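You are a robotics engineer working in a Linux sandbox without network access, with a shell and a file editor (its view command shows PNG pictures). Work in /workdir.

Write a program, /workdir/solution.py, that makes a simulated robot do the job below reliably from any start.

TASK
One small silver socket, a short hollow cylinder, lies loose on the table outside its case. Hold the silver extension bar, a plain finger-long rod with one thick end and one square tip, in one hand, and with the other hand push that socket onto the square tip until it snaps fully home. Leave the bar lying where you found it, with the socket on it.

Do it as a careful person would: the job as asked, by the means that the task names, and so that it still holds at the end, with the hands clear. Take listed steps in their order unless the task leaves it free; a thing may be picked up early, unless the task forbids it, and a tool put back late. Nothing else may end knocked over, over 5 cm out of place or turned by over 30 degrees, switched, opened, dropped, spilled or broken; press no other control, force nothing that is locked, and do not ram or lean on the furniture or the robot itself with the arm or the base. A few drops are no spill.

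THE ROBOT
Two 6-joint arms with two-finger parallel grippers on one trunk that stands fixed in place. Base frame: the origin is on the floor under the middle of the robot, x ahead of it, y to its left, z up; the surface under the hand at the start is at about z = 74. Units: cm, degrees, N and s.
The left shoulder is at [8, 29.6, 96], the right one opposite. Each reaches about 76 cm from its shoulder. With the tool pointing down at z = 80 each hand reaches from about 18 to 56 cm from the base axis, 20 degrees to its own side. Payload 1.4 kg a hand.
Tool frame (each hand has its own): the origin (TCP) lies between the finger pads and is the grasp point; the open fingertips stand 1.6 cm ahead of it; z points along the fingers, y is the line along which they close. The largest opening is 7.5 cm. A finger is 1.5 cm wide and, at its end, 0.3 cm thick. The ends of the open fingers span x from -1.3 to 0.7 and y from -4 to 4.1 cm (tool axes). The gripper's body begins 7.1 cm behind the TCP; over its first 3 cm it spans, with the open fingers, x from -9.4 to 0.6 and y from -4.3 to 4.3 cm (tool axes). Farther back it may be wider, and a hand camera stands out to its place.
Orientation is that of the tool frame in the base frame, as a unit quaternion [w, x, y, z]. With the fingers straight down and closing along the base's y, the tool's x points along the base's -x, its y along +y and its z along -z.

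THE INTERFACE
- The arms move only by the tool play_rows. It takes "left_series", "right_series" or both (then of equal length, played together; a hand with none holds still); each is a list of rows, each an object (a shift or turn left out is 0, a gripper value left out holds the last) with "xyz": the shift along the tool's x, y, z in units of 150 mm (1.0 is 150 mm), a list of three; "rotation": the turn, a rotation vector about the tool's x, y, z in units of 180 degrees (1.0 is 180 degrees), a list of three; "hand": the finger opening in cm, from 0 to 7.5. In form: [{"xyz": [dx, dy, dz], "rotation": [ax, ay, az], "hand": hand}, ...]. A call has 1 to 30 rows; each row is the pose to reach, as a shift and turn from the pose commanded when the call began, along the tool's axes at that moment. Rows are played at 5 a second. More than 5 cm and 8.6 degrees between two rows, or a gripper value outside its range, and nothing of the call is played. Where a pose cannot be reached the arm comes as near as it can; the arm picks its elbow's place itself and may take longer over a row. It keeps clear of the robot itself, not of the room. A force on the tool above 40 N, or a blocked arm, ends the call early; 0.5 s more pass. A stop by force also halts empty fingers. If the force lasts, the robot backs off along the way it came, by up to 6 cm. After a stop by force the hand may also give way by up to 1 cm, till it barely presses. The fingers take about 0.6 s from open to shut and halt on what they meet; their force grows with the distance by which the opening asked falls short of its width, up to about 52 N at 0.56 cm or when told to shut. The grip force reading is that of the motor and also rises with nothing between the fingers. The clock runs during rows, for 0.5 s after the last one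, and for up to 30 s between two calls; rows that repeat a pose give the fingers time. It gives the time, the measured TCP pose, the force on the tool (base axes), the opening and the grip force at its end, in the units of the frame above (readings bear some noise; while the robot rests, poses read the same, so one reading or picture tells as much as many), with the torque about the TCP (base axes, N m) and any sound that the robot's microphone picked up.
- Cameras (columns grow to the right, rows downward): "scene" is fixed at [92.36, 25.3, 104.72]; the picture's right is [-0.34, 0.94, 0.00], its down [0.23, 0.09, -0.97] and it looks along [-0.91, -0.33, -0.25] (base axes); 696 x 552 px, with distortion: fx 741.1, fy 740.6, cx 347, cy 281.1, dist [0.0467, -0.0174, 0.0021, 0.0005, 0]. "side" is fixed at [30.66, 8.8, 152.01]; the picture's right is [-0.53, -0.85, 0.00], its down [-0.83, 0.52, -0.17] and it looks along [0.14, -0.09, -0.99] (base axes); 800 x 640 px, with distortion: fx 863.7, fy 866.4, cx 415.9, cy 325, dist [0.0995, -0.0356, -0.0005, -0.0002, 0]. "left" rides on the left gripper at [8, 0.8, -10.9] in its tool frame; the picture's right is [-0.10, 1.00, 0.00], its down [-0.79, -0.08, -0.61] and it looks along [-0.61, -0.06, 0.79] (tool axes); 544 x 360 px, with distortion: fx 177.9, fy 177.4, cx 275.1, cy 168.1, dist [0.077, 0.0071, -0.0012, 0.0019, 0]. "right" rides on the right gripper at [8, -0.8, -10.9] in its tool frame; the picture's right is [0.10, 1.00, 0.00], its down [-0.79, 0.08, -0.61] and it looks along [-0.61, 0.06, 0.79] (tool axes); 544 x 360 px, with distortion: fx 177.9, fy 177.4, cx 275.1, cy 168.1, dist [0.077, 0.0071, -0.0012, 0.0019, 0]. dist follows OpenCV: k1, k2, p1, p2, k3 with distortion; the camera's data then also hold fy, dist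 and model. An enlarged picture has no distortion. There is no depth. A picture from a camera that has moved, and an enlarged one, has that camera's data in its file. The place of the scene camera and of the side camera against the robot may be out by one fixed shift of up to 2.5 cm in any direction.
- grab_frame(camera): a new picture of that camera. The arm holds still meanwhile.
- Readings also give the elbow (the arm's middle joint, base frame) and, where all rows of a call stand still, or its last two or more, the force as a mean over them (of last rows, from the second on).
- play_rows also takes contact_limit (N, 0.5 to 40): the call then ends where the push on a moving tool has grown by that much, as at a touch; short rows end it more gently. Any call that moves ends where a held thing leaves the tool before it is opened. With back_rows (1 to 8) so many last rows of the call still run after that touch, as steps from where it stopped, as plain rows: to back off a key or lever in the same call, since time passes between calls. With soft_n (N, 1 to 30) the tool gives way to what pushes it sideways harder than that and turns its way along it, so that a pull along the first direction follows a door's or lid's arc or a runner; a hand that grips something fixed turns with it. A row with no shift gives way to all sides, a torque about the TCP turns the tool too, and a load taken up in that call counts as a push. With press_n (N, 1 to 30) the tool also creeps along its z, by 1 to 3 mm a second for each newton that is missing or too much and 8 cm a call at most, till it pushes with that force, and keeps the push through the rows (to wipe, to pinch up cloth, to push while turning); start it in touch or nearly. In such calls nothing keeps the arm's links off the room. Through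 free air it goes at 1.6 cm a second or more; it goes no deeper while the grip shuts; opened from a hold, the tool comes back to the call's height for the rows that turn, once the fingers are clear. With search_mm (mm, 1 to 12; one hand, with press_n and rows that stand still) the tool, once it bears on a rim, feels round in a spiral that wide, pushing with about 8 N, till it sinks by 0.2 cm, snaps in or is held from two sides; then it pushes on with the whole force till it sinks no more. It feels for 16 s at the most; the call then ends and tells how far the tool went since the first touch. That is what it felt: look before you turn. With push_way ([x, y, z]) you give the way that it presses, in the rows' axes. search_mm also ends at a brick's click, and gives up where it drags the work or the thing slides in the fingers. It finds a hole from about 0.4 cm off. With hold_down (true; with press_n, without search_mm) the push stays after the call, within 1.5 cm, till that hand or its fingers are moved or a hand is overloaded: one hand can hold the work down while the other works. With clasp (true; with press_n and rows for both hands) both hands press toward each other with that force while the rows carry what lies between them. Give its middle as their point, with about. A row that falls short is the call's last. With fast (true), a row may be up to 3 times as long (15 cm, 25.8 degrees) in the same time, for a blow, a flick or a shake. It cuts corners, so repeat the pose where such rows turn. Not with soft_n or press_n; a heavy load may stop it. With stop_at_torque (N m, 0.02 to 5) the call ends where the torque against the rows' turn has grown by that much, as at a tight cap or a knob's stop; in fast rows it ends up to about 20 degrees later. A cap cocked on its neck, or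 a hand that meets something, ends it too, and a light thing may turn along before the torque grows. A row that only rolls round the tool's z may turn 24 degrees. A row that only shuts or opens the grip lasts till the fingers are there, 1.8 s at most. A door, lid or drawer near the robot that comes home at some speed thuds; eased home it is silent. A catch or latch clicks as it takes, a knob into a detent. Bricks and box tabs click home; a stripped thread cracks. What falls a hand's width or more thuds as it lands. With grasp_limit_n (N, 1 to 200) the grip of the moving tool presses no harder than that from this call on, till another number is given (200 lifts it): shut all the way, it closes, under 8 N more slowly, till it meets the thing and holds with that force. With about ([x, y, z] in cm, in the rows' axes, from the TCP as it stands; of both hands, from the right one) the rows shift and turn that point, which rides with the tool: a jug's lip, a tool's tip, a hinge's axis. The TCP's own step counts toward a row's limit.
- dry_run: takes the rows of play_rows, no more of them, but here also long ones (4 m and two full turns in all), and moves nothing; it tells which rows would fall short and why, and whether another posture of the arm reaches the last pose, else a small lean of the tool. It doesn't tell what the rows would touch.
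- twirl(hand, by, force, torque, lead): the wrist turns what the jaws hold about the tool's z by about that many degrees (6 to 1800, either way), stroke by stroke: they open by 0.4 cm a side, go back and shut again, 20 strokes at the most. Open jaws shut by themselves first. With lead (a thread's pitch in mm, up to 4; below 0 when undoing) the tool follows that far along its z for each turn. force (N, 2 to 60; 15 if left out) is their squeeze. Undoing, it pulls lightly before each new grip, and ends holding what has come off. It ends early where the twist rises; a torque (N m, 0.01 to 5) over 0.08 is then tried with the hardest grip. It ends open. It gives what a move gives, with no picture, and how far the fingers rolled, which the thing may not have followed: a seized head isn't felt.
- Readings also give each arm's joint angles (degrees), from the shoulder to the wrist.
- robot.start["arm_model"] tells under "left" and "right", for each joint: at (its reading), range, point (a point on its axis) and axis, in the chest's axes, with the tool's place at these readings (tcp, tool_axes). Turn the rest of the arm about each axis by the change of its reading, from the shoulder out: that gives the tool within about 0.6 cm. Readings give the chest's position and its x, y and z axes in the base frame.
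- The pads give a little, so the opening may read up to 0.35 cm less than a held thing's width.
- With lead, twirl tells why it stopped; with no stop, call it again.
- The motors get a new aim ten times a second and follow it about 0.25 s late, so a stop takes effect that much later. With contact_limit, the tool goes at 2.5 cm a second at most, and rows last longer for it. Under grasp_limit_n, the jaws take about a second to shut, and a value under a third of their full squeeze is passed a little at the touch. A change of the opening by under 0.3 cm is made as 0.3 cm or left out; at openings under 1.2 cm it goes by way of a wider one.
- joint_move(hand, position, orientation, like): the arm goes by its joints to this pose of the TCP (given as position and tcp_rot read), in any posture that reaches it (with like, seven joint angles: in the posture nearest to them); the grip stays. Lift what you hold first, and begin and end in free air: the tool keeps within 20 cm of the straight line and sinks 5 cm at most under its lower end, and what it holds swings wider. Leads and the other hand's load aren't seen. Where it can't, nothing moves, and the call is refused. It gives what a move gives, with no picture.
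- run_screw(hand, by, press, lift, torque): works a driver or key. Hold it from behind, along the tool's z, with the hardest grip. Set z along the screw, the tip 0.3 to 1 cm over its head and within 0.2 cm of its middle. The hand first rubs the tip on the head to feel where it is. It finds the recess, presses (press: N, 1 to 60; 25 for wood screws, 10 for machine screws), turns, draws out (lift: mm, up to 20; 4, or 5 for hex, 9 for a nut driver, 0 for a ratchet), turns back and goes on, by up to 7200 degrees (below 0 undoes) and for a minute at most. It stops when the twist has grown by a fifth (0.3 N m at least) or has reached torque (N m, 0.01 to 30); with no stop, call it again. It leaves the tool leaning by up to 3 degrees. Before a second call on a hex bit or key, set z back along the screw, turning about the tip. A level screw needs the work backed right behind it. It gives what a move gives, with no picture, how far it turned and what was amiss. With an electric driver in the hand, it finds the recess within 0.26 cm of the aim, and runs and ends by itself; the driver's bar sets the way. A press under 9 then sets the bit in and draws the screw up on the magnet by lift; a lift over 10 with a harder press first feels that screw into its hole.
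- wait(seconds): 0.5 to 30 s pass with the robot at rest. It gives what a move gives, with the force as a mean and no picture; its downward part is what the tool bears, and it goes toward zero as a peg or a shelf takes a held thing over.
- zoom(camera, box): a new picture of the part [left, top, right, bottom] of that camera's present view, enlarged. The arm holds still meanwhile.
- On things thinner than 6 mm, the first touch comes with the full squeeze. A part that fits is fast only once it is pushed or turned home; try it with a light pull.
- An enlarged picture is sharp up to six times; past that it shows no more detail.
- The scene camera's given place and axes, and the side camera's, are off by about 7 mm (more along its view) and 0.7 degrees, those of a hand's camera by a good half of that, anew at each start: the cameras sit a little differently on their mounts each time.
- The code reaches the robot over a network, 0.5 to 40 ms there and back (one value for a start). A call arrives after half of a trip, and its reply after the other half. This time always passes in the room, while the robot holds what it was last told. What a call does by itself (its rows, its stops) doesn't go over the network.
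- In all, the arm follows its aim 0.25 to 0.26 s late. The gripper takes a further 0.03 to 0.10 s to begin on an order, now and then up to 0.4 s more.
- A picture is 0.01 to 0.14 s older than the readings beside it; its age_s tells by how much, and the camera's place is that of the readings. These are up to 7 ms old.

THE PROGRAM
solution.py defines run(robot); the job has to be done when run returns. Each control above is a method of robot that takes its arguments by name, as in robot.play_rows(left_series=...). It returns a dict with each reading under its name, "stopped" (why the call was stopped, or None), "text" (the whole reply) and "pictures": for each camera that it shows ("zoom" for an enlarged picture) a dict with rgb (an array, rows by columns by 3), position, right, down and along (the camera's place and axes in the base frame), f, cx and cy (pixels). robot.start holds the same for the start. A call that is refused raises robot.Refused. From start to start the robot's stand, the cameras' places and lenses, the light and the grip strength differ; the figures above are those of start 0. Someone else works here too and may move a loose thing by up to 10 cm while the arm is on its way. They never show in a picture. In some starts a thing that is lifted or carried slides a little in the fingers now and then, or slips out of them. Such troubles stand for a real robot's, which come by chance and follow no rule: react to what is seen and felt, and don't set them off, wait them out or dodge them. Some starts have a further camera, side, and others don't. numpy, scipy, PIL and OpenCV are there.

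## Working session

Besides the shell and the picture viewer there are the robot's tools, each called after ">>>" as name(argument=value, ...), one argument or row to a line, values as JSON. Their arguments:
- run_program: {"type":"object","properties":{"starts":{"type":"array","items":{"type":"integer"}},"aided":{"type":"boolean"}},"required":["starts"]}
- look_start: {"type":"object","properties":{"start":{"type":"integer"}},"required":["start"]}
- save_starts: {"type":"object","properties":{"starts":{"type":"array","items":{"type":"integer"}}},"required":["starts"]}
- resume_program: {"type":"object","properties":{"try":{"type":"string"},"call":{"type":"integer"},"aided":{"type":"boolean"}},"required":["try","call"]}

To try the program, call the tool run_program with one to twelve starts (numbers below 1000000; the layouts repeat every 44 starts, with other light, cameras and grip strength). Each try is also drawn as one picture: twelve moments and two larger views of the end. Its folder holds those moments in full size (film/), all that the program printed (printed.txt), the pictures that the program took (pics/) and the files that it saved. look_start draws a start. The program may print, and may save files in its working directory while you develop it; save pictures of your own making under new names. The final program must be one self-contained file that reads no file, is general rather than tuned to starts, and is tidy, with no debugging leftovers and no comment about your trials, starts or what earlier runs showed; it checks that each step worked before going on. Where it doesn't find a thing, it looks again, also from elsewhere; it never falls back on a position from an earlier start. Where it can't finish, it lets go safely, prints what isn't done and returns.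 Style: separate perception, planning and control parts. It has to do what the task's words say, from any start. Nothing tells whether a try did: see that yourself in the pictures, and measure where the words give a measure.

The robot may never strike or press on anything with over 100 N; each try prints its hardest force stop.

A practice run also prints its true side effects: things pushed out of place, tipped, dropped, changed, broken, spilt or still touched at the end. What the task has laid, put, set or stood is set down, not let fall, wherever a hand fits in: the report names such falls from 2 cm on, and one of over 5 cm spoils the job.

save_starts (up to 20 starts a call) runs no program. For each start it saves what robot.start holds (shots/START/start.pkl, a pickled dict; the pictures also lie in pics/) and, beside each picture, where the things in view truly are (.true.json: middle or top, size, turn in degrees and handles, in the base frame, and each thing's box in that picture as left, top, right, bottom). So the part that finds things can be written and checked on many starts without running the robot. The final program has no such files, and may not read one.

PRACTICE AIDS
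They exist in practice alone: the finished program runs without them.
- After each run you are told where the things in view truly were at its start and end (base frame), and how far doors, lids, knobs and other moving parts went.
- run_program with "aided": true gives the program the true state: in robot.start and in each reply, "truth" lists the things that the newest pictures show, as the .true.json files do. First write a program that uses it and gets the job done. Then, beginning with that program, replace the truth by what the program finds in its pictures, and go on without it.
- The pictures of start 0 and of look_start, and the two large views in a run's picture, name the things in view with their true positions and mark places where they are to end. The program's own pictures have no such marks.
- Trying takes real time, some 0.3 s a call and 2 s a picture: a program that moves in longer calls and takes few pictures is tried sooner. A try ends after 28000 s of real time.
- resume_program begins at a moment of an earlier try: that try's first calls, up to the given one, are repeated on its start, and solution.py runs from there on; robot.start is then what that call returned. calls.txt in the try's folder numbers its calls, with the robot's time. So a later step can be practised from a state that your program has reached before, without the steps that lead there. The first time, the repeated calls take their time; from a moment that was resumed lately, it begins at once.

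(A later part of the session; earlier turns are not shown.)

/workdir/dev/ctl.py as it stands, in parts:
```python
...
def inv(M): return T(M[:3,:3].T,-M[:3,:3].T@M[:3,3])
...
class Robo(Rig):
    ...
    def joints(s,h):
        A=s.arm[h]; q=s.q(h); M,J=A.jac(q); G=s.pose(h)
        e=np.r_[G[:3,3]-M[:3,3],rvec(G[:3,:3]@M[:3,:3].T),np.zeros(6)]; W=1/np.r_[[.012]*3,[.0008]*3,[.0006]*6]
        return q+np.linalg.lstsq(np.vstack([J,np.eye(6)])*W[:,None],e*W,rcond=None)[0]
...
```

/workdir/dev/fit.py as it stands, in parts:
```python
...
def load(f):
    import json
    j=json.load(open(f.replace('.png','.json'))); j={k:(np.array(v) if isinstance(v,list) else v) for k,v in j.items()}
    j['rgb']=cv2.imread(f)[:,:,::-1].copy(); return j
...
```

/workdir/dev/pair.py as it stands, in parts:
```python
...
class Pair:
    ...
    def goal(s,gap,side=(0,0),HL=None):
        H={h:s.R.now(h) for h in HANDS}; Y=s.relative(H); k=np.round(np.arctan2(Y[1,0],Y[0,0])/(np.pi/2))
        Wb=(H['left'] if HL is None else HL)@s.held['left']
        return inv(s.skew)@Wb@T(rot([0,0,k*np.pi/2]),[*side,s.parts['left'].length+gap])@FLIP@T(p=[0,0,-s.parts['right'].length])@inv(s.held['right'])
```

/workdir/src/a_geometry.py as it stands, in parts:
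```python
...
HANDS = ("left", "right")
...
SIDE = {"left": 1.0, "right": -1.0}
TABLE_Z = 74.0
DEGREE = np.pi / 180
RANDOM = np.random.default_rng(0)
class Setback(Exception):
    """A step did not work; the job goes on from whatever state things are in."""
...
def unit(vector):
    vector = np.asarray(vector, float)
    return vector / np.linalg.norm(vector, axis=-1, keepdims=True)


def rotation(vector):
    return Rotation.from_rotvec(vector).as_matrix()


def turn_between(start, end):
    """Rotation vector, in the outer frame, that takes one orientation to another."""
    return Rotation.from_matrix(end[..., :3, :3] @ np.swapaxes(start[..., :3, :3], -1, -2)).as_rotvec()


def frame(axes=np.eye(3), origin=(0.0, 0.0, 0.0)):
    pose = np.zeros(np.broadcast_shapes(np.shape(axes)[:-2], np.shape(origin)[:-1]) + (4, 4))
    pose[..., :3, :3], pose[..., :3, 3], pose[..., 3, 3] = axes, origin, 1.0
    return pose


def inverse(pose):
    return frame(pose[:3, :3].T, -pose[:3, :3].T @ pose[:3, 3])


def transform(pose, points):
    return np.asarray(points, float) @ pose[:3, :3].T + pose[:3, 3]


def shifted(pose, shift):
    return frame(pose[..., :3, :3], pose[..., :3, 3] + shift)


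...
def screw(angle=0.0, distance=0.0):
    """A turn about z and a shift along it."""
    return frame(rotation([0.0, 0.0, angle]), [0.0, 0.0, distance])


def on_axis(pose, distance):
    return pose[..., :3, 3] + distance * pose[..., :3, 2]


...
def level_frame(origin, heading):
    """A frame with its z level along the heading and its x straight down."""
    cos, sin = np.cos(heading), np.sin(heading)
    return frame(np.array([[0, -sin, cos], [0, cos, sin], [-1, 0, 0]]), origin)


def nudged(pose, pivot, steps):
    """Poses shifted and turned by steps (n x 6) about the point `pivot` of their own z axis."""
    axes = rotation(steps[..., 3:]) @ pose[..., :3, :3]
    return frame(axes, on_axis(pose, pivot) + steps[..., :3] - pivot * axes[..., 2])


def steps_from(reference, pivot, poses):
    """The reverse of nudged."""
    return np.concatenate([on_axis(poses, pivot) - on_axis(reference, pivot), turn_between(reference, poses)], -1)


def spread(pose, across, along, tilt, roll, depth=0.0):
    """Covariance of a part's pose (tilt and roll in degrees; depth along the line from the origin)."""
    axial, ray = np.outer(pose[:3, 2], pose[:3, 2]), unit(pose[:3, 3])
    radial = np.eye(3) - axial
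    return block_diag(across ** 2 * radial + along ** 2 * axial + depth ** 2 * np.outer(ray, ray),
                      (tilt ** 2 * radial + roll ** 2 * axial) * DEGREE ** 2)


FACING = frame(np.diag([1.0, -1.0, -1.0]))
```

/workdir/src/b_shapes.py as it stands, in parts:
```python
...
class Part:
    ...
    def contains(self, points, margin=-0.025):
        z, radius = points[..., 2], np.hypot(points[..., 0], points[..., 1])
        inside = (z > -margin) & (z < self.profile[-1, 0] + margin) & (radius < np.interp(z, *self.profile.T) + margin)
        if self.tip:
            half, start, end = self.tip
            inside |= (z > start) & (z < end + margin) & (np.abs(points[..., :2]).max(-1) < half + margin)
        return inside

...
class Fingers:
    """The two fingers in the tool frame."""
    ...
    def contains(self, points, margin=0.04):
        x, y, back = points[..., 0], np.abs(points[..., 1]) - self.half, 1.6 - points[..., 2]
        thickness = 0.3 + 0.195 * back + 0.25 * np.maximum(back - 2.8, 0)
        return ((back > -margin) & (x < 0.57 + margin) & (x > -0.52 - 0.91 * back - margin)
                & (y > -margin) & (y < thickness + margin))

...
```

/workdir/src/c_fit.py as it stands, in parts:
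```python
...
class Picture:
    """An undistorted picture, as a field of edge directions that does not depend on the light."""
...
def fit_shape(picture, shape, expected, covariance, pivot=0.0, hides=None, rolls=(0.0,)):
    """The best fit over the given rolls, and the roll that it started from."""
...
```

```bash
cd /workdir && cat dev/res.py dev/fit2.py; ls runs; ls runs/017_start0 runs/017_start0/pics | head -40; cat runs/017_start0/printed.txt; cat runs/014_start0/printed.txt; python3 - <<'E'
import pickle
s=pickle.load(open('shots/0/start.pkl','rb'))
print(s['text'])
for k,v in s['pictures']['left'].items():
    if k!='rgb': print(k,v)
print(s['arm_model']['left'])
E
ls shots/0 shots/0/pics; head -c 1500 shots/0/pics/*left.true.json
```

```text
def restore(robot,run,seed):
    st=pickle.load(open(f'/workdir/shots/{seed}/start.pkl','rb')); S=pickle.load(open(f'/workdir/runs/{run}/state.pkl','rb'))
    R=Robo(robot,st); R.mount=S['mount']; R.cmd=S['cmd']; R.db=S['db']
    if 'left_position' not in R.last: R.last=S['log'][-1]['r']
    return R,S,st
def proj(c,p):
    v=np.array(p)-c['position']; z=v@c['along']
    return c['cx']+c['f']*(v@c['right'])/z, c['cy']+c['f']*(v@c['down'])/z
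def zoom_at(robot,cam,c,p,mag):
    u,v=proj(c,p); H,W=c['rgb'].shape[:2]; w,h=W/mag/2,H/mag/2
    u=np.clip(u,w,W-w); v=np.clip(v,h,H-h)
    return robot.zoom(camera=cam,box=[float(u-w),float(v-h),float(u+w),float(v+h)])
def project(view,X,P,Tn):
    """X (M,4,4) -> camera points, pixels, unit normals"""
    Rt=X[:,:3,:3].transpose(0,2,1); P=P@Rt+X[:,None,:3,3]; Tn=Tn@Rt
    t=Tn[...,:2]-P[...,:2]/P[...,2:]*Tn[...,2:]; t/=np.linalg.norm(t,axis=-1,keepdims=True)+1e-9
    return P,view.pixel(P),np.stack([-t[...,1],t[...,0]],-1)
def strength(view,sig,uv,n):
    c=n[...,0]**2-n[...,1]**2; s=2*n[...,0]*n[...,1]
    m=uv.reshape(-1,uv.shape[-2],2).astype(np.float32)
    F=cv2.remap(view.edges(sig),m,None,cv2.INTER_LINEAR).reshape(uv.shape[:-1]+(4,))
    return 0.6*(F[...,0]*c+F[...,1]*s)+0.4*(F[...,2]*(c*c-s*s)+F[...,3]*2*c*s)
def nudge(X,pivot,D):
    R=Rot.from_rotvec(D[:,3:]).as_matrix()@X[...,:3,:3]
    Y=np.tile(np.eye(4),(len(D),1,1)); Y[:,:3,:3]=R; Y[:,:3,3]=X[...,:3,:3]@pivot+X[...,:3,3]+D[:,:3]-R@pivot
    return Y
def offset(X,X0,pivot):
    return np.c_[X[:,:3,:3]@pivot+X[:,:3,3]-at(X0,pivot),Rot.from_matrix(X[:,:3,:3]@X0[:3,:3].T).as_rotvec()]
def spread(X,side,along,tilt,roll,depth=0):
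    a=X[:3,2]; A=np.outer(a,a); v=unit(X[:3,3]); C=np.zeros((6,6))
    C[:3,:3]=side**2*(np.eye(3)-A)+along**2*A+depth**2*np.outer(v,v); C[3:,3:]=np.radians(tilt)**2*(np.eye(3)-A)+np.radians(roll)**2*A
    return C
def climb(view,edges,X,X0,prior,pivot,widths):
    P0,T0,w=edges; o=np.linspace(-2,2,9)
    for wd in widths:
        P,uv,n=project(view,X,P0,T0)
        r=strength(view,0 if wd<2.5 else 1.5 if wd<5 else 4,uv[:,None]+(wd*o)[:,None,None]*n[:,None],n[:,None])
        r=np.maximum(r,0)**3*np.exp(-o*o/2)[:,None]; a=r.sum(1)+1e-9; t=wd*(r*o[:,None]).sum(1)/a
        g=np.concatenate([n,-(n*P[...,:2]).sum(-1,keepdims=True)/P[...,2:]],-1)*view.f/P[...,2:]
        J=np.concatenate([g,np.cross(P-(X[:,:3,:3]@pivot+X[:,:3,3])[:,None],g)],-1)
        Jw=(J*(w*a/(a+.15))[...,None]).transpose(0,2,1)/(2.0*wd)**2
        H=Jw@J
        D=np.linalg.solve(H+prior,1.5*Jw@t[...,None]-prior@offset(X,X0,pivot)[...,None])[...,0]
        X=nudge(X,pivot,D)
    return X,H
def rate(view,edges,X,sig=0):
    _,uv,n=project(view,X,edges[0],edges[1]); return strength(view,sig,uv,n)@edges[2]/edges[2].sum()
def search(view,part,X0,C,pivot=0.,blockers=None,rolls=(0,),chains=24):
    pivot=np.array([0,0,pivot]); prior=np.linalg.inv(C+1e-10*np.eye(6))
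    def edges(X): return part.outline(inv(X)[:3,3],blockers(X) if blockers else ())[:3]
    def merit(E,X,sig):
        d=offset(X,X0,pivot); return rate(view,E,X,sig)-0.004*((d@prior)*d).sum(1)
    found=[]
    for roll in rolls:
        X1=X0@T(rot([0,0,roll])); E=edges(X1)
        if len(E[0])<8: continue
        z=at(X1,pivot); ray=unit(z); ex=unit(np.cross([0,1,0],ray)); B=np.c_[ex,np.cross(ray,ex)]
        st=4*z[2]/view.f; rad=2.5*np.sqrt(np.diag(B.T@C[:3,:3]@B)); n=(rad/st).astype(int)+1
        G=np.mgrid[-n[0]:n[0]+1,-n[1]:n[1]+1].reshape(2,-1).T*st@B.T
        X=nudge(X1,pivot,np.c_[G,0*G]); sc=merit(E,X,4); X=X[np.argsort(-sc)[:12]]
        D=RNG.multivariate_normal(np.zeros(6),C,600); D[:,:3]=np.outer(D[:,:3]@ray,ray)+RNG.normal(0,min(st*.5,rad.min()/2.5),(600,2))@B.T
        D[:,3:]-=np.outer(D[:,3:]@X1[:3,2],X1[:3,2])*(len(rolls)>1); D[:12]=0
        X=nudge(X[np.arange(600)%len(X)],pivot,D); X=X[np.argsort(-merit(E,X,4))[:chains]]
        X,_=climb(view,E,X,X0,prior,pivot,(6,6,4,4,3,3,2,2))
        sc=merit(E,X,1.5); found+=[(sc[i],X[i]) for i in np.argsort(-sc)[:2]]
    best=(X0,0.,np.zeros((6,6)),-1)
    for _,X in sorted(found,key=lambda f:-f[0])[:3]:
        E=edges(X)
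        if len(E[0])<8: continue
        D=RNG.multivariate_normal(np.zeros(6),np.linalg.inv(climb(view,E,X[None],X0,prior,pivot,(2,))[1][0]/40+prior),chains); D[0]=0
        X,H=climb(view,E,nudge(X,pivot,D),X0,prior,pivot,(2.4,2.4,2,2,1.5,1.5,1.2,1.2,1.2))
        sc=merit(E,X,0); i=sc.argmax()
        if sc[i]>best[3]: best=(X[i],float(rate(view,E,X[i:i+1])[0]),H[i],sc[i])
    return best[:3]
004_start0
005_start0
005_start1
006_start0
007_start0
008_start0
009_start0
010_start0
011_start0
012_start0
013_start0
014_start0
015_start0
016_start0
017_start0
runs/017_start0:
calls.txt
film
film.png
o01_pleft.png
o02_pright.png
pics
printed.txt
solution.py
state.pkl

runs/017_start0/pics:
186_zoom.json
186_zoom.png
193_zoom.json
193_zoom.png
200_zoom.json
200_zoom.png
201_zoom.json
201_zoom.png
2 20 15 [-0.06  0.08 -1.12] tilt [-0.2 -2.5] roll 0.4 [-1.1 -0.4] ['heard: snap'] 180.4
2 26 19 [-0.03  0.08 -1.14] tilt [-0.4 -2.5] roll 0.0 [-1.1  0.3] [] 184.9
-2 -2 3 [-0.   -0.01 -0.52] tilt [-0.4 -1.2] roll 0.2 [ 2.1 -1.2] [] 186.0
-4 -4 3 [-0.02  0.   -0.37] tilt [-0.2 -1. ] roll -0.0 [ 3.6 -4.1] [] 187.1
-6 -6 3 [ 0.03  0.03 -0.19] tilt [-0.2 -0.4] roll -0.1 [ 6.5 -6.8] [] 188.2
0 0 4 [-0.02  0.04 -0.65] tilt [-0.4 -1.7] roll 0.1 [ 0.4 -1.6] [] 189.6
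2 20 27 [-0.06  0.11 -1.14] tilt [-0.2 -2.4] roll -0.0 [0.4 0.7] [] 195.5
2 20 27 [-0.06  0.11 -1.15] tilt [-0.2 -2.2] roll 0.1 [0.1 0.7] [] 201.5
2 22 27 [-0.01  0.09 -1.15] tilt [-0.2 -2. ] roll 0.2 [-2.4  0.8] [] 207.4
2 26 27 [-0.06  0.08 -1.01] tilt [-0.3 -2.2] roll -0.1 [-0.6  0.7] [] 213.3
p scores [0.51, 0.61, 0.44, 0.46] rel [-0.01  0.02 -1.01]+-[0.04 0.04 0.12] tilt [-0.1 -2. ] roll -0.1 skew [ 0.36 -1.54 -0.97] [-1.4 -1.2  0.2]
[ 0.   -0.    0.26] tilt [-0.2 -0.1] roll -0.0
touch [-0.14  0.    0.13] tilt [ 0. -0.] roll -0.3
load [-0.2   0.05 -0.19] tilt [ 0.1 -0.5] roll -0.3
0 0.34 [-0.18  0.02 -0.19] tilt [-0.  -0.4] roll -0.3 []
1 0.38 [-0.12  0.05 -0.22] tilt [-0.1 -0.5] roll -0.3 []
2 0.42 [-0.16  0.1  -0.21] tilt [ 0.  -0.6] roll -0.5 []
3 0.46 [-0.19  0.06 -0.25] tilt [-0.  -0.6] roll -0.5 []
4 0.5 [-0.1   0.03 -0.21] tilt [-0.  -0.4] roll -0.4 []
5 0.54 [-0.03  0.02 -0.19] tilt [ 0.2 -0.4] roll -0.2 []
6 0.57 [-0.1   0.08 -0.2 ] tilt [ 0.2 -0.4] roll -0.4 []
7 0.61 [-0.15  0.06 -0.23] tilt [ 0.1 -0.4] roll -0.4 []
8 0.65 [-0.13 -0.02 -0.21] tilt [ 0.3 -0.3] roll -0.3 []
9 0.69 [-0.09  0.01 -0.18] tilt [ 0.2 -0.3] roll -0.1 []
10 0.73 [ 0.    0.12 -0.22] tilt [ 0.3 -0.3] roll -0.0 []
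11 0.77 [-0.18  0.15 -0.22] tilt [ 0.1 -0.4] roll -0.4 []
12 0.81 [-0.11  0.03 -0.23] tilt [ 0.2 -0.5] roll -0.3 []
13 0.85 [-0.    0.04 -0.38] tilt [ 0.4 -0.8] roll -0.1 []
p scores [0.54, 0.6, 0.52, 0.51] rel [ 0.03  0.02 -0.28]+-[0.03 0.04 0.11] tilt [ 0.3 -0.6] roll -0.4 skew [ 0.28 -1.58 -0.98] [-1.2 -1.1  0.1]
clock: 0.0
left_position: [39.64, 21.87, 92.13]
left_tcp_rot: [0.002, 0.0, 1.0, 0.003]
left_wrist_force: [0.0, 0.2, -0.1]
left_moment: [-0.04, 0.0, -0.01]
left_width: 7.5
left_gripper_force: 0.1
left_joint angles: [12.2, 26.6, 0.0, 84.9, 68.3, 90.3, 12.2]
left_elbow: [19.5, 27.09, 119.6]
right_position: [36.8, -14.13, 92.14]
right_tcp_rot: [0.001, 0.0, 1.0, 0.004]
right_wrist_force: [-0.4, 0.2, 0.1]
right_moment: [0.02, 0.01, 0.01]
right_width: 7.5
right_gripper_force: 0.0
right_joint angles: [24.1, 25.9, 0.0, 86.0, 67.8, 89.6, 24.0]
right_elbow: [18.3, -24.49, 119.8]
chest position: [-0.01, -0.0, 95.99]
chest axes: [[1.0, -0.0002, 0.0], [0.0002, 1.0, 0.0], [0.0, 0.0, 1.0]]
position [ 31.64  22.61 103.09]
right [0.0971 0.9953 0.0053]
down [ 0.785  -0.0799  0.6144]
along [ 0.6119 -0.0555 -0.789 ]
f 177.9
cx 275.1
cy 168.1
fy 177.4
dist [ 0.077   0.0071 -0.0012  0.0019  0.    ]
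model radial
age_s 0.029
{'at': [12.2, 26.62, 0.0, 84.89, 68.33, 90.32, 12.24], 'range': [[-148.0, 173.0], [-88.0, 118.0], [0.0, 0.0], [2.0, 175.0], [-88.0, 88.0], [2.0, 178.0], [-118.0, 118.0]], 'point': [[6.0, 30.0, -4.09], [7.95, 29.57, 0.0], [7.95, 29.57, 0.0], [19.52, 27.07, 23.6], [43.95, 21.79, 20.2], [47.83, 20.96, 12.81], [43.98, 21.81, 9.27]], 'axis': [[0.0, 0.0, -1.0], [0.2113, 0.9774, 0.0], [0.0, 0.0, 0.0], [0.2113, 0.9774, 0.0], [0.2113, 0.9774, 0.0], [0.9774, -0.2113, 0.0028], [-0.0039, -0.0048, 1.0]], 'slides': [False, False, False, False, False, False, False], 'tcp': [39.63, 21.87, -3.85], 'tool_axes': [[-1.0, -0.0006, -0.0039], [-0.0007, 1.0, 0.0048], [0.0039, 0.0048, -1.0]]}
shots/0:
pics
start.pkl

shots/0/pics:
000_left.json
000_left.png
000_left.true.json
000_right.json
000_right.png
000_right.true.json
000_scene.json
000_scene.png
000_scene.true.json
000_side.json
000_side.png
000_side.true.json
{"time_s": 0.0, "things": [{"name": "extension bar", "centre": [48.0, 1.2, 74.7], "size": [1.6, 1.7, 7.5], "yaw": 0.0, "tilt": 92, "foot_top_z": [73.5, 76.0], "box": [141, 142, 188, 152]}, {"name": "10 mm socket", "centre": [44.7, -5.0, 74.8], "size": [1.6, 1.6, 2.5], "yaw": -90.0, "tilt": 90, "foot_top_z": [74.0, 75.6], "box": [104, 124, 127, 143]}, {"name": "2.1 mm hex key", "centre": [54.8, -19.6, 74.4], "size": [4.8, 1.4, 0.8], "yaw": -170.0, "tilt": 1, "foot_top_z": [74.0, 74.8], "box": [57, 171, 80, 181]}, {"name": "multimeter dial", "centre": [58.6, 31.0, 77.9], "moves": "turns", "axis": [0.0, 0.0, -1.0], "pivot": [58.6, 31.0, 77.4], "now": -60.0, "shut_open": [-60.0, 60.0], "box": [316, 183, 327, 199]}, {"name": "2.2 mm hex key", "centre": [56.6, -17.0, 75.7], "size": [1.6, 0.8, 5.4], "yaw": -74.0, "tilt": 90, "foot_top_z": [75.3, 76.1], "box": [79,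 179, 107, 202]}, {"name": "3 mm hex key", "centre": [56.7, -15.9, 75.7], "size": [2.0, 0.9, 6.0], "yaw": -74.0, "tilt": 90, "foot_top_z": [75.3, 76.2], "box": [84, 178, 115, 203]}, {"name": "2.5 mm hex key", "centre": [56.7, -16.5, 75.7], "size": [1.9, 0.9, 5.6], "yaw": -74.0, "tilt": 90, "foot_top_z": [75.3, 76.2], "box": [82, 179, 110, 203]}, {"name": "2 mm hex key", "centre": [56.7, -17.2, 75.7], "size": [1.4, 0.8, 4.9], "yaw": -74.0, "tilt": 90, "foot_top_z": [75.3, 76.1], "box": [78, 181, 104, 201]}, {"name": "1.5 mm hex key", "centre": [56.8, -17.6, 75.7], "size": [1.3, 0.7, 4.5], "yaw": -74.0, "tilt": 90, "foot_top_
```

View /workdir/start0/pics/000_side.png

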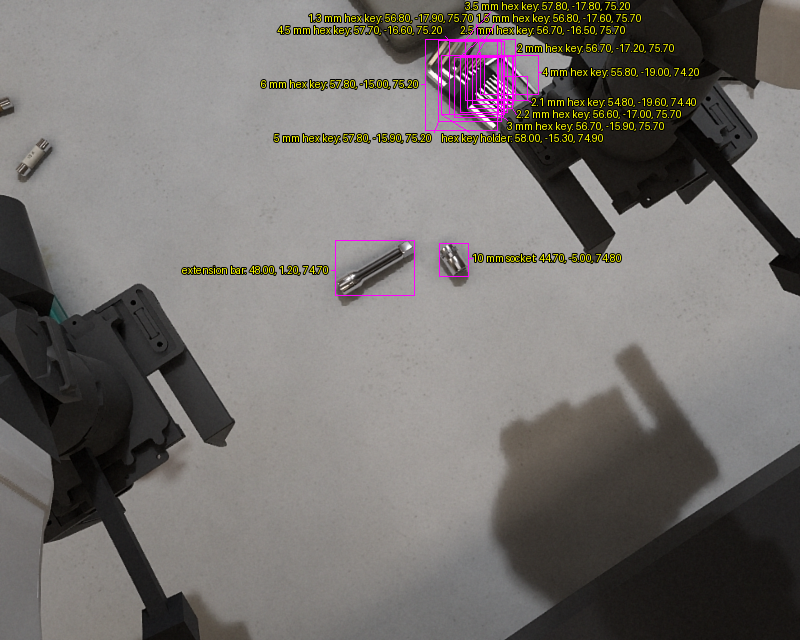

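```bash
cd /workdir && python3 - <<'E'
import re
s=open('src/a_geometry.py').read()
s=s.replace('''def turn_between(start, end):''','''def nearest_rotation(axes):
    """The rotation whose columns are nearest to these three axes."""
    left, _, right = np.linalg.svd(np.transpose(axes))
    return left @ right


def turn_between(start, end):''')
s=s.replace('''    return frame(rotation([0.0, 0.0, angle]), [0.0, 0.0, distance])''','''    return frame(rotation(np.multiply.outer(angle, [0.0, 0.0, 1.0])), [0.0, 0.0, distance])''')
s=s.replace('''    """A frame with its z level along the heading and its x straight down."""
    cos, sin = np.cos(heading), np.sin(heading)
    return frame(np.array([[0, -sin, cos], [0, cos, sin], [-1, 0, 0]]), origin)''','''    """A frame with its z level along the heading and its x straight down."""
    return frame(screw(heading)[..., :3, :3] @ [[0, 0, 1], [0, 1, 0], [-1, 0, 0]], origin)''')
open('src/a_geometry.py','w').write(s)
E
cat > src/d_camera.py <<'E'
# ======================================================================================
# Perception: the hand cameras
# ======================================================================================

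SEEN = 0.33  # score from which a fit counts as the thing itself


class Camera:
    """A hand's camera.  Poses that go in and out are in that hand's tool frame."""

    SHARPEST = 6.0

    def __init__(self, robot, hand, tool):
        data = robot.start["pictures"][hand]
        self.robot, self.hand, self.calibrated = robot, hand, False
        axes = nearest_rotation([data["right"], data["down"], data["along"]])
        self.mount = inverse(tool) @ frame(axes, data["position"])
        self.size = np.array(data["rgb"].shape[1::-1], float)
        self.matrix = np.array([[data["f"], 0, data["cx"]], [0, data.get("fy", data["f"]), data["cy"]], [0, 0, 1]])
        self.distortion = np.array(data.get("dist", np.zeros(5)), float)

    def framing(self, points, margin):
        """The middle and the magnification of a picture that shows these points."""
        points = transform(inverse(self.mount), points)
        pixels = cv2.projectPoints(points, np.zeros(3), np.zeros(3), self.matrix, self.distortion)[0][:, 0]
        border = margin * self.matrix[0, 0] / np.maximum(points[:, 2:], 1.0)
        low, high = (pixels - border).min(0), (pixels + border).max(0)
        return (low + high) / 2, np.clip((self.size / (high - low)).min(), 1.0, self.SHARPEST)

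    def zoom(self, middle, magnification):
        half = self.size / 2 / magnification
        middle = np.clip(middle, half, self.size - half)
        reply = self.robot.zoom(camera=self.hand, box=np.r_[middle - half, middle + half].tolist())
        return Picture(reply["pictures"]["zoom"])

    def look_at(self, part, pose, margin):
        return self.zoom(*self.framing(transform(pose, [[0, 0, 0], [0, 0, part.length]]), margin))

    def calibrate(self, opening):
        """Corrects the camera's place on the hand from where it sees the open fingers."""
        picture = self.zoom(*self.framing([[0, opening / 2, 1.6], [0, -opening / 2, 1.6], [0, 0, -1.5]], 1.3))
        expected = inverse(self.mount)
        fit, _ = fit_shape(picture, Fingers(opening), expected, spread(expected, 0.45, 0.45, 0.1, 0.1))
        if fit.score > SEEN:
            self.mount, self.calibrated = inverse(fit.pose), True

    def locate(self, picture, part, pose, opening, doubt, rolls=(0.0,)):
        """Fits a part near a pose; doubt is (across, along, tilt, roll) as for spread."""
        fingers, expected = Fingers(opening), inverse(self.mount) @ pose
        fit, _ = fit_shape(picture, part, expected, spread(expected, *doubt), part.length / 2,
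                           lambda points, _: fingers.contains(transform(self.mount, points)), rolls)
        return fit._replace(pose=self.mount @ fit.pose)
E
cat > src/f_pair.py <<'E'
# ======================================================================================
# Perception: the two held parts against each other
# ======================================================================================

class Thing:
    """What is known of the bar or the socket."""

    def __init__(self, part, hand):
        self.part, self.hand = part, hand
        self.held = None  # its pose in the tool frame, while it is in the hand
        self.place = None  # where it was last known to be


class Pair:
    """Kalman filter over each part's pose in its hand and the skew between the two arms' readings."""

    SKEW = slice(12, 18)
    SLIDE = (0.3, 0.5, 5.0, 8.0)  # how far a part may slide in the fingers

    def __init__(self, rig, cameras, bar, socket):
        self.rig, self.cameras, self.things = rig, cameras, (bar, socket)
        self.skew = np.eye(4)
        self.covariance = block_diag(*[spread(thing.held, 0.15, 0.25, 2.0, 6.0) for thing in self.things],
                                     spread(frame(origin=[0, 0, 1]), 1.0, 1.0, 3.0, 3.0))

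    def readings(self):
        return [self.rig.tool(thing.hand) for thing in self.things]

    def changed(self, readings, change):
        held = [nudged(thing.held, 0.0, change[6 * i:6 * i + 6]) for i, thing in enumerate(self.things)]
        socket = self.skew @ readings[1] @ self.things[1].held
        return held, nudged(socket, SOCKET.length, change[self.SKEW]) @ inverse(socket) @ self.skew

    def poses(self, readings, change=np.zeros(18)):
        """Both tools and both parts, in the frame that the bar's arm reads."""
        held, skew = self.changed(readings, change)
        tools = [readings[0], skew @ readings[1]]
        return tools, [tool @ pose for tool, pose in zip(tools, held)]

    def face(self):
        """The socket's face as seen from the end of the tip, and the quarter turn nearest to its roll."""
        _, (bar, socket) = self.poses(self.readings())
        face = inverse(bar @ screw(0.0, BAR.length)) @ socket @ screw(0.0, SOCKET.length) @ FACING
        return face, np.round(np.arctan2(face[1, 0], face[0, 0]) / (np.pi / 2)) * np.pi / 2

    def misfit(self):
        """Shift (two sideways, then the gap) and turn of the socket against the tip, in the bar's axes."""
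        face, quarter = self.face()
        return steps_from(screw(quarter), 0.0, face)

    def socket_tool(self, gap):
        """The pose to be read from the socket's arm when the socket is in line, at this gap."""
        bar, socket = self.things
        face = self.rig.tool(bar.hand) @ bar.held @ screw(self.face()[1], BAR.length + gap)
        return inverse(self.skew) @ face @ FACING @ screw(0.0, -SOCKET.length) @ inverse(socket.held)

    def loosen(self, index, doubt):
        block = slice(6 * index, 6 * index + 6)
        self.covariance[block, block] += spread(self.things[index].held, *doubt)

    def loosen_skew(self, shift, turn):
        self.covariance[self.SKEW, self.SKEW] += np.diag([shift ** 2] * 3 + [(turn * DEGREE) ** 2] * 3)

    def pictures(self, readings):
        """For each camera, a picture of each part: a single one where that is sharp enough."""
        tools, parts = self.poses(readings)
        pictures = {}
        for viewer, thing in enumerate(self.things):
            camera, far = self.cameras[thing.hand], self.things[1 - viewer].part.length
            own = transform(inverse(tools[viewer]) @ parts[viewer], [[0, 0, 0], [0, 0, thing.part.length]])
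            other = transform(inverse(tools[viewer]) @ parts[1 - viewer], [[0, 0, far], [0, 0, max(0.0, far - 4)]])
            margin = 1.15 + 2 * np.sqrt(self.covariance[self.SKEW, self.SKEW].diagonal()[:3].max())
            middle, magnification = camera.framing(np.vstack([own, other]), 1.15)
            if magnification > 3.5 and margin < 2.0:
                pictures[viewer, 0] = pictures[viewer, 1] = camera.zoom(middle, magnification)
            else:
                pictures[viewer, viewer] = camera.zoom(*camera.framing(own, 1.3))
                pictures[viewer, 1 - viewer] = camera.zoom(*camera.framing(other, margin))
        return pictures

    def blockers(self, readings, viewer, index):
        """Tells which points of a camera's frame lie in the fingers or in the other part."""
        tools, parts = self.poses(readings)
        eye = tools[viewer] @ self.cameras[self.things[viewer].hand].mount
        fingers = [Fingers(self.rig.opening(thing.hand)) for thing in self.things]

        def hides(points, pose):
            moved = parts[index] @ inverse(pose)
            frames = [eye, eye] if viewer == index else [moved if i == index else eye for i in (0, 1)]
            hidden = self.things[1 - index].part.contains(transform(inverse(parts[1 - index]) @ eye, points))
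            for i in (0, 1):
                hidden |= fingers[i].contains(transform(inverse(tools[i]) @ frames[i], points))
            return hidden
        return hides

    def sight(self, picture, readings, viewer, index, rolls=(0.0,)):
        """Fits one part in one camera's picture and takes the result into the filter."""
        thing, mount = self.things[index], self.cameras[self.things[viewer].hand].mount
        pivot, hides = (0.0 if viewer == index else thing.part.length), self.blockers(readings, viewer, index)

        def predicted(change):
            tools, parts = self.poses(readings, change)
            return inverse(tools[viewer] @ mount) @ parts[index]

        expected = predicted(np.zeros(18))
        jacobian = steps_from(expected, pivot, np.array([predicted(step) for step in 1e-4 * np.eye(18)])).T / 1e-4
        noise = spread(expected, 0.01, 0.01, 0.2, 0.5, 0.05)
        prior = jacobian @ self.covariance @ jacobian.T + noise
        fit, roll = fit_shape(picture, thing.part, expected, prior, pivot, hides, rolls)
        if viewer == index:
            slid, _ = fit_shape(picture, thing.part, expected, prior + spread(expected, *self.SLIDE), pivot, hides)
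            if slid.score > fit.score + 0.05:
                self.loosen(index, self.SLIDE)
                fit, prior = slid, jacobian @ self.covariance @ jacobian.T + noise
        if fit.score > SEEN - 0.05:
            thing.held = thing.held @ screw(roll)
            certainty = np.linalg.inv(prior)
            error = np.linalg.inv(fit.information + 1e-6 * certainty) + noise
            gain = self.covariance @ jacobian.T @ certainty
            held, self.skew = self.changed(readings, gain @ steps_from(expected @ screw(roll), pivot, fit.pose))
            self.things[0].held, self.things[1].held = held
            self.covariance -= gain @ (prior - np.linalg.inv(np.linalg.inv(error) + certainty)) @ gain.T
        return fit.score

    def look(self, square_rolls=(0.0,)):
        """Updates all from both cameras.  The hex end leaves the square's roll open, hence square_rolls."""
        readings = self.readings()
        self.loosen_skew(0.1, 0.3)
        for index in (0, 1):
            self.loosen(index, (0.02, 0.02, 0.3, 1.0))
        pictures = self.pictures(readings)
        scores = [self.sight(pictures[viewer, index], readings, viewer, index,
                             square_rolls if (viewer, index) == (0, 1) else (0.0,))
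                  for viewer, index in ((0, 0), (1, 1), (1, 0), (0, 1))]
        return min(scores) > SEEN - 0.05
E
cat > src/g_plan.py <<'E'
# ======================================================================================
# Planning
# ======================================================================================

LEAN = 32 * DEGREE  # of the fingers, from upright toward the mating end of the held part
CARRY_HEIGHT = 4.0


class Arm:
    """The joints of one arm.  Angles and poses may come in batches."""

    STIFFNESS = np.array([8e3, 8e3, 8e3, 1e3, 1e3, 1e3])  # of the joints' servos, in N cm per radian

    def __init__(self, start, hand):
        model = start["arm_model"][hand]
        chest = frame(nearest_rotation(start["chest axes"]), start["chest position"])
        self.used = np.flatnonzero(np.any(model["axis"], axis=1))
        self.zero = np.radians(model["at"])[self.used]
        self.low, self.high = np.radians(model["range"])[self.used].T
        self.points = transform(chest, model["point"])[self.used]
        self.axes = unit(np.array(model["axis"])[self.used]) @ chest[:3, :3].T
        self.tool = chest @ frame(nearest_rotation(model["tool_axes"]), model["tcp"])

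    def chain(self, angles, point=(0.0, 0.0, 0.0)):
        """The tool's pose, the Jacobian of a point of the tool, and the places of the joints."""
        link, places, axes = frame(origin=np.zeros(np.shape(angles)[:-1] + (3,))), [], []
        for pivot, axis, angle in zip(self.points, self.axes, np.moveaxis(angles - self.zero, -1, 0)):
            turn = rotation(np.multiply.outer(angle, axis))
            link = link @ frame(turn, pivot - turn @ pivot)
            places.append(link[..., :3, :3] @ pivot + link[..., :3, 3])
            axes.append(link[..., :3, :3] @ axis)
        tool, places, axes = link @ self.tool, np.stack(places, -2), np.stack(axes, -2)
        levers = (tool[..., :3, :3] @ np.asarray(point) + tool[..., :3, 3])[..., None, :] - places
        return tool, np.swapaxes(np.concatenate([np.cross(axes, levers), axes], -1), -1, -2), places

    def pose(self, angles):
        return self.chain(angles)[0]

    def solve(self, goals, rounds=20):
        """Joint angles for tool poses, and their distance from the joints' limits (below 0: out of reach)."""
        toward = goals[..., :2, 3] - self.points[0, :2]
        angles = np.zeros(goals.shape[:-2] + (6,)) + np.radians([0, 30, 100, 20, 90, 0])
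        angles[..., 0] = self.axes[0, 2] * np.arctan2(toward[..., 1], toward[..., 0])
        weights = np.array([1, 1, 1, 20, 20, 20.0])[:, None]
        for _ in range(rounds):
            tool, jacobian, _ = self.chain(angles)
            error, jacobian = steps_from(tool, 0.0, goals)[..., None] * weights, jacobian * weights
            transposed = np.swapaxes(jacobian, -1, -2)
            step = np.linalg.solve(transposed @ jacobian + np.eye(6), transposed @ error)[..., 0]
            step /= np.maximum(1.0, 2 * np.abs(step).max(-1, keepdims=True))
            angles = np.clip(angles + step, self.low, self.high)
        margin = np.minimum(angles - self.low, self.high - angles).min(-1) / DEGREE
        return angles, margin - 5 * np.linalg.norm(error, axis=(-1, -2))


def hold_pose(part):
    """How a part is to lie in the fingers: held by its rear end, with the fingertips just off the table."""
    axes = rotation([0.0, LEAN - np.pi / 2, 0.0])
    return frame(axes, [0.55, 0.0, 1.57] - (part.radius - 0.12) * axes[:, 0] - 0.55 * axes[:, 2])


def upright(pose):
    """The pose rolled about its own axis till its x points down."""
    return pose @ screw(np.arctan2(-pose[2, 1], -pose[2, 0]))


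def roll_in_hand(held):
    return np.arctan2(held[1, 0], held[1, 1])


def unrolled(held):
    return held @ screw(-roll_in_hand(held))


def grasp_pose(part, lying):
    return upright(lying) @ inverse(hold_pose(part))


def waiting_pose(hand, height):
    """A tool pose to the hand's own side, clear of the other arm's work."""
    return grasp_pose(BAR, level_frame([34.0, 26.0 * SIDE[hand], TABLE_Z + 0.8 + height], -SIDE[hand] * 60 * DEGREE))


def route(start, goal, pace):
    """Poses along a straight line, at most `pace` cm apart; a level part stays level on the way."""
    level = grasp_pose(BAR, level_frame([0.0, 0.0, 0.0], 0.0))[:3, :3]
    ends = Rotation.from_matrix(np.array([start, goal])[:, :3, :3] @ level.T).as_euler("ZYX")
    steps = max(np.linalg.norm(goal[:3, 3] - start[:3, 3]) / pace, np.abs(ends[1] - ends[0]).sum() / (6 * DEGREE))
    count = int(1.3 * steps) + 1
    share = np.arange(1, count + 1)[:, None] / count
    share -= 0.3 * np.sin(2 * np.pi * share) / (2 * np.pi)
    axes = Rotation.from_euler("ZYX", ends[0] + share * (ends[1] - ends[0])).as_matrix() @ level
    return frame(axes, start[:3, 3] + share * (goal[:3, 3] - start[:3, 3]))


class Meeting:
    """Where and how the hands bring the parts together.

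    The hands are twisted against each other about the parts' axis by 45 to 90 degrees: that lines
    the squares up, keeps the grippers' bodies apart and gives the cameras two different views.
    """

    BULK = np.array([[8.0, 0.0, -10.9, 1.0], [0.6, 5.0, -7.0, 1.0], [0.6, -5.0, -7.0, 1.0]]).T

    def __init__(self, arms, bar, socket):
        self.bar, self.socket, self.twist = bar, socket, self.twist_for(bar, socket)
        mean = np.array([36.0, 0.0, 0.0, 0.0])
        deviation = np.array([3.0, 8.0, 20 * DEGREE, 12 * DEGREE])
        for _ in range(4):
            choices = mean + deviation * RANDOM.normal(size=(150, 4))
            self.axis = self.axes_for(choices)
            best = choices[np.argsort(-self.comfort(arms) + 0.7 * np.abs(choices[:, 1]))[:15]]
            mean, deviation = best.mean(0), 1.2 * best.std(0)
        self.axis = self.axes_for(best[0])

    @staticmethod
    def twist_for(bar, socket):
        twist = (roll_in_hand(bar.held) + roll_in_hand(socket.held)) % (np.pi / 2)
        return twist if twist > np.pi / 4 else twist - np.pi / 2

    def axes_for(self, choices):
        x, y, heading, roll = np.moveaxis(choices, -1, 0)
        origin = np.stack([x, y, np.full_like(x, TABLE_Z + 0.8 + CARRY_HEIGHT)], -1)
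        return level_frame(origin, heading - SIDE[self.bar.hand] * np.pi / 2) @ screw(roll)

    def comfort(self, arms):
        """The least distance from a joint limit, less a penalty for coming near the table."""
        worst = np.inf
        for gap in (7.0, SEATED_GAP):
            for hand, tools in self.tools(gap).items():
                angles, margin = arms[hand].solve(tools, 12)
                wrist = arms[hand].chain(angles)[2][:, 3:, 2].min(1)
                lowest = np.minimum(wrist - 4.0, (tools @ self.BULK)[:, 2].min(1) - 2.0)
                worst = np.minimum(worst, margin - 5 * np.maximum(0.0, TABLE_Z + 3.0 - lowest))
        return worst

    def tools(self, gap, aside=0.0):
        """Both tool poses for a gap; each hand may stand aside, toward the side that it leans to."""
        aside = np.sign(self.twist) * aside * self.axis[..., :3, 1]
        bar = shifted(self.axis, aside) @ screw(-self.twist / 2, -BAR.length - gap / 2)
        socket = shifted(self.axis, -aside) @ screw(self.twist / 2, SOCKET.length + gap / 2) @ FACING
        return {self.bar.hand: bar @ inverse(unrolled(self.bar.held)),
                self.socket.hand: socket @ inverse(unrolled(self.socket.held))}


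class Pressing:
    """Rows that make the soft arms press the parts together.

    A joint's torque grows with the angle by which it trails its command, so each joint is
    commanded ahead by just the angle that gives the wanted force at the contact.
    """

    def __init__(self, rig, pair):
        bar, socket = pair.things
        axes = (rig.tool(bar.hand) @ bar.held)[:3, :3]
        self.arms, self.rest, self.yielding, self.steering = rig.arms, {}, {}, {}
        for thing, sign in ((bar, 1.0), (socket, -1.0)):
            angles = rig.angles(thing.hand)
            jacobian = rig.arms[thing.hand].chain(angles, on_axis(thing.held, thing.part.length))[1]
            self.rest[thing.hand] = angles + rig.lag[thing.hand].mean(0)
            self.yielding[thing.hand] = sign * axes.T @ jacobian[:3] / Arm.STIFFNESS
            self.steering[thing.hand] = -sign / 2 * np.linalg.solve(jacobian, block_diag(axes, axes)).T

    def paths(self, forces, steps):
        """Forces of the tip on the socket, and steps of the socket against the tip, in the bar's axes."""
        return {hand: self.arms[hand].pose(rest + forces @ self.yielding[hand] + steps @ self.steering[hand])
                for hand, rest in self.rest.items()}
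E
cat > src/h_rig.py <<'E'
# ======================================================================================
# Control: the arms
# ======================================================================================

class Rig:
    """Both arms: what they were told, what they read, and the moves that the job is made of."""

    FRICTION = np.radians([0.2, 0.8, 0.3, 0.4, 0.4, 0.4])  # by which a joint stops short of its command
    FINEST = np.radians([0.025, 0.025, 0.03, 0.05, 0.06, 0.12])  # joint errors that are left alone

    def __init__(self, robot):
        self.robot, self.reading = robot, robot.start
        self.arms = {hand: Arm(robot.start, hand) for hand in HANDS}
        self.commanded = {hand: self.reported(hand) for hand in HANDS}
        self.lag = {hand: np.outer([-1, 1], self.FRICTION) for hand in HANDS}

    def reported(self, hand):
        w, x, y, z = self.reading[hand + "_tcp_rot"]
        return frame(Rotation.from_quat([x, y, z, w]).as_matrix(), self.reading[hand + "_position"])

    def angles(self, hand):
        """The joint angles, with their rounding reduced by means of the pose reading."""
        angles = np.radians(self.reading[hand + "_joint angles"])[self.arms[hand].used]
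        tool, jacobian, _ = self.arms[hand].chain(angles)
        weights = 1 / np.repeat([0.012, 0.0008, 0.0006, 0.0006], 3)
        error = np.r_[steps_from(tool, 0.0, self.reported(hand)), np.zeros(6)]
        return angles + least_squares(np.vstack([jacobian, np.eye(6)]) * weights[:, None], error * weights)

    def tool(self, hand):
        return self.arms[hand].pose(self.angles(hand))

    def opening(self, hand):
        return self.reading[hand + "_width"]

    def rows(self, hand, poses, opening):
        steps = steps_from(np.eye(4), 0.0, inverse(self.commanded[hand]) @ poses)
        grip = {} if opening is None else {"hand": float(opening)}
        return [{"xyz": (step[:3] / 15).tolist(), "rotation": (step[3:] / np.pi).tolist(), **grip} for step in steps]

    def play(self, paths, opening=None):
        """Plays the hands' paths together; a shorter one waits at its end."""
        count = max(len(path) for path in paths.values())
        for first in range(0, count, 30):
            numbers = np.arange(first, min(first + 30, count))
            pieces = {hand: np.asarray(path)[np.minimum(numbers, len(path) - 1)] for hand, path in paths.items()}
            series = {hand + "_series": self.rows(hand, piece, opening) for hand, piece in pieces.items()}
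            self.reading = self.robot.play_rows(**series)
            if self.reading["stopped"]:
                self.commanded = {hand: self.reported(hand) for hand in HANDS}
                raise Setback("a move was stopped: " + str(self.reading["stopped"]))
            self.commanded.update({hand: piece[-1] for hand, piece in pieces.items()})

    def move(self, goals, opening=None, pace=2.5):
        self.play({hand: [*route(self.commanded[hand], goal, pace), goal] for hand, goal in goals.items()}, opening)

    def grip(self, hand, opening, rows=4):
        self.play({hand: [self.commanded[hand]] * rows}, opening)

    def correction(self, hand, goal, point):
        """The error of a point of the tool, and joint steps against it that spare the stiffest joint."""
        tool, jacobian, _ = self.arms[hand].chain(self.angles(hand), point)
        error = np.r_[transform(goal, point) - transform(tool, point), turn_between(tool, goal)]
        weights = np.repeat([1.0, 2.0, 0.05, 0.05], 3)
        system, wanted = np.vstack([jacobian, np.eye(6)]) * weights[:, None], np.r_[error, np.zeros(6)] * weights
        steps = least_squares(system, wanted)
        if abs(steps[1]) < 0.6 * DEGREE:
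            steps = np.insert(least_squares(np.delete(system, 1, 1), wanted), 1, 0.0)
        return error, steps

    def settle(self, hand, goal, tolerance, point=(0.0, 0.0, 0.0), tries=7):
        """Brings a point of the tool to its goal against the joints' friction, which it learns."""
        lag = self.lag[hand]
        for _ in range(tries):
            error, steps = self.correction(hand, goal, point)
            if np.linalg.norm(error[:3]) < tolerance and np.linalg.norm(error[3:]) < 1.5 * DEGREE:
                return
            before, moving, ways = self.angles(hand), np.abs(steps) > self.FINEST, (steps > 0).astype(int)
            command = before + np.where(moving, steps + lag[ways, np.arange(6)], lag.mean(0))
            self.move({hand: self.arms[hand].pose(command)}, pace=1.5)
            after = self.angles(hand)
            for joint in np.flatnonzero(moving):
                way = np.sign(steps[joint])
                if (after[joint] - before[joint]) * way > 0.06 * DEGREE:
                    lag[ways[joint], joint] += (command[joint] - after[joint] - lag[ways[joint], joint]) / 2
                else:
                    lag[ways[joint], joint] += way * 0.075 * DEGREE
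            np.clip(lag, -3 * self.FRICTION, 3 * self.FRICTION, out=lag)

    def reach(self, hand, goal, tolerance, opening=None, point=(0.0, 0.0, 0.0)):
        self.move({hand: goal}, opening)
        self.settle(hand, goal, tolerance, point)
E
python3 - <<'E'
s=open('/workdir/src/a_geometry.py').read()
s=s.replace('''def rotation(vector):''','''def least_squares(matrix, wanted):
    return np.linalg.lstsq(matrix, wanted, rcond=None)[0]


def rotation(vector):''')
open('/workdir/src/a_geometry.py','w').write(s)
E
python3 - <<'E'
import json,glob,collections
seen=collections.defaultdict(set)
for n in range(44):
    T={}
    for f in glob.glob(f'/workdir/shots/{n}/pics/*.true.json'):
        for t in json.load(open(f))['things']: T[t['name']]=t
    key=tuple(T['extension bar']['centre'][:2]) if 'extension bar' in T else None
    for k,t in T.items():
        if 'hex key' in k and 'holder' not in k: continue
        seen[key].add((k,tuple(round(v) for v in t['centre']),tuple(t.get('size',()))))
for k,v in seen.items():
    print(k); print('   ',sorted((a,b) for a,b,c in v))
E
```

```text
(48.0, 1.2)
    [('10 mm socket', (45, -5, 75)), ('black lead plug', (57, -36, 74)), ('black test lead', (51, -38, 75)), ('extension bar', (48, 1, 75)), ('hex key holder', (58, -15, 75)), ('multimeter', (60, 31, 76)), ('multimeter dial', (59, 31, 78)), ('red test lead', (52, -39, 76)), ('red test probe', (49, -39, 77)), ('spare lead with a bare end', (56, -37, 77)), ('wall switch', (49, -37, 76)), ('wall switch toggle', (47, -36, 76))]
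(53.0, 6.2)
    [('10 mm socket', (50, 0, 75)), ('black lead plug', (62, -31, 74)), ('black test lead', (56, -33, 75)), ('extension bar', (53, 6, 75)), ('hex key holder', (63, -10, 75)), ('multimeter', (65, 36, 76)), ('multimeter dial', (64, 36, 78)), ('red test lead', (57, -34, 76)), ('red test probe', (54, -34, 77)), ('spare lead with a bare end', (61, -32, 77)), ('wall switch', (54, -32, 76)), ('wall switch toggle', (52, -31, 76))]
(53.0, -3.8)
    [('10 mm socket', (50, -10, 75)), ('black lead plug', (62, -41, 74)), ('black test lead', (56, -43, 75)), ('black test probe', (65, -40, 75)), ('extension bar', (53, -4, 75)), ('hex key holder', (63, -20, 75)), ('multimeter', (65, 26, 76)), ('multimeter dial', (64, 26, 78)), ('red lead plug', (56, -47, 74)), ('red test lead', (57, -44, 76)), ('red test probe', (54, -44, 77)), ('spare lead with a bare end', (61, -42, 77)), ('wall switch', (54, -42, 76)), ('wall switch toggle', (52, -41, 76))]
(53.0, 1.2)
    [('10 mm socket', (50, -5, 75)), ('black test lead', (56, -38, 75)), ('extension bar', (53, 1, 75)), ('hex key holder', (63, -15, 75)), ('multimeter', (65, 31, 76)), ('multimeter dial', (64, 31, 78)), ('red lead plug', (56, -42, 74)), ('red test lead', (57, -39, 76)), ('red test probe', (54, -39, 77)), ('spare lead with a bare end', (61, -37, 77)), ('wall switch', (54, -37, 76)), ('wall switch toggle', (52, -36, 76))]
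(53.0, 1.3)
    [('10 mm socket', (50, -5, 75)), ('extension bar', (53, 1, 75)), ('multimeter dial', (64, 31, 78))]
(53.0, 6.3)
    [('10 mm socket', (50, 0, 75)), ('black test lead', (56, -33, 75)), ('extension bar', (53, 6, 75)), ('hex key holder', (63, -10, 75)), ('red test lead', (57, -34, 76)), ('wall switch', (54, -32, 76)), ('wall switch toggle', (52, -31, 76))]
(48.0, 1.3)
    [('10 mm socket', (45, -5, 75)), ('extension bar', (48, 1, 75)), ('hex key holder', (58, -15, 75)), ('multimeter', (60, 31, 76)), ('multimeter dial', (59, 31, 78))]
```

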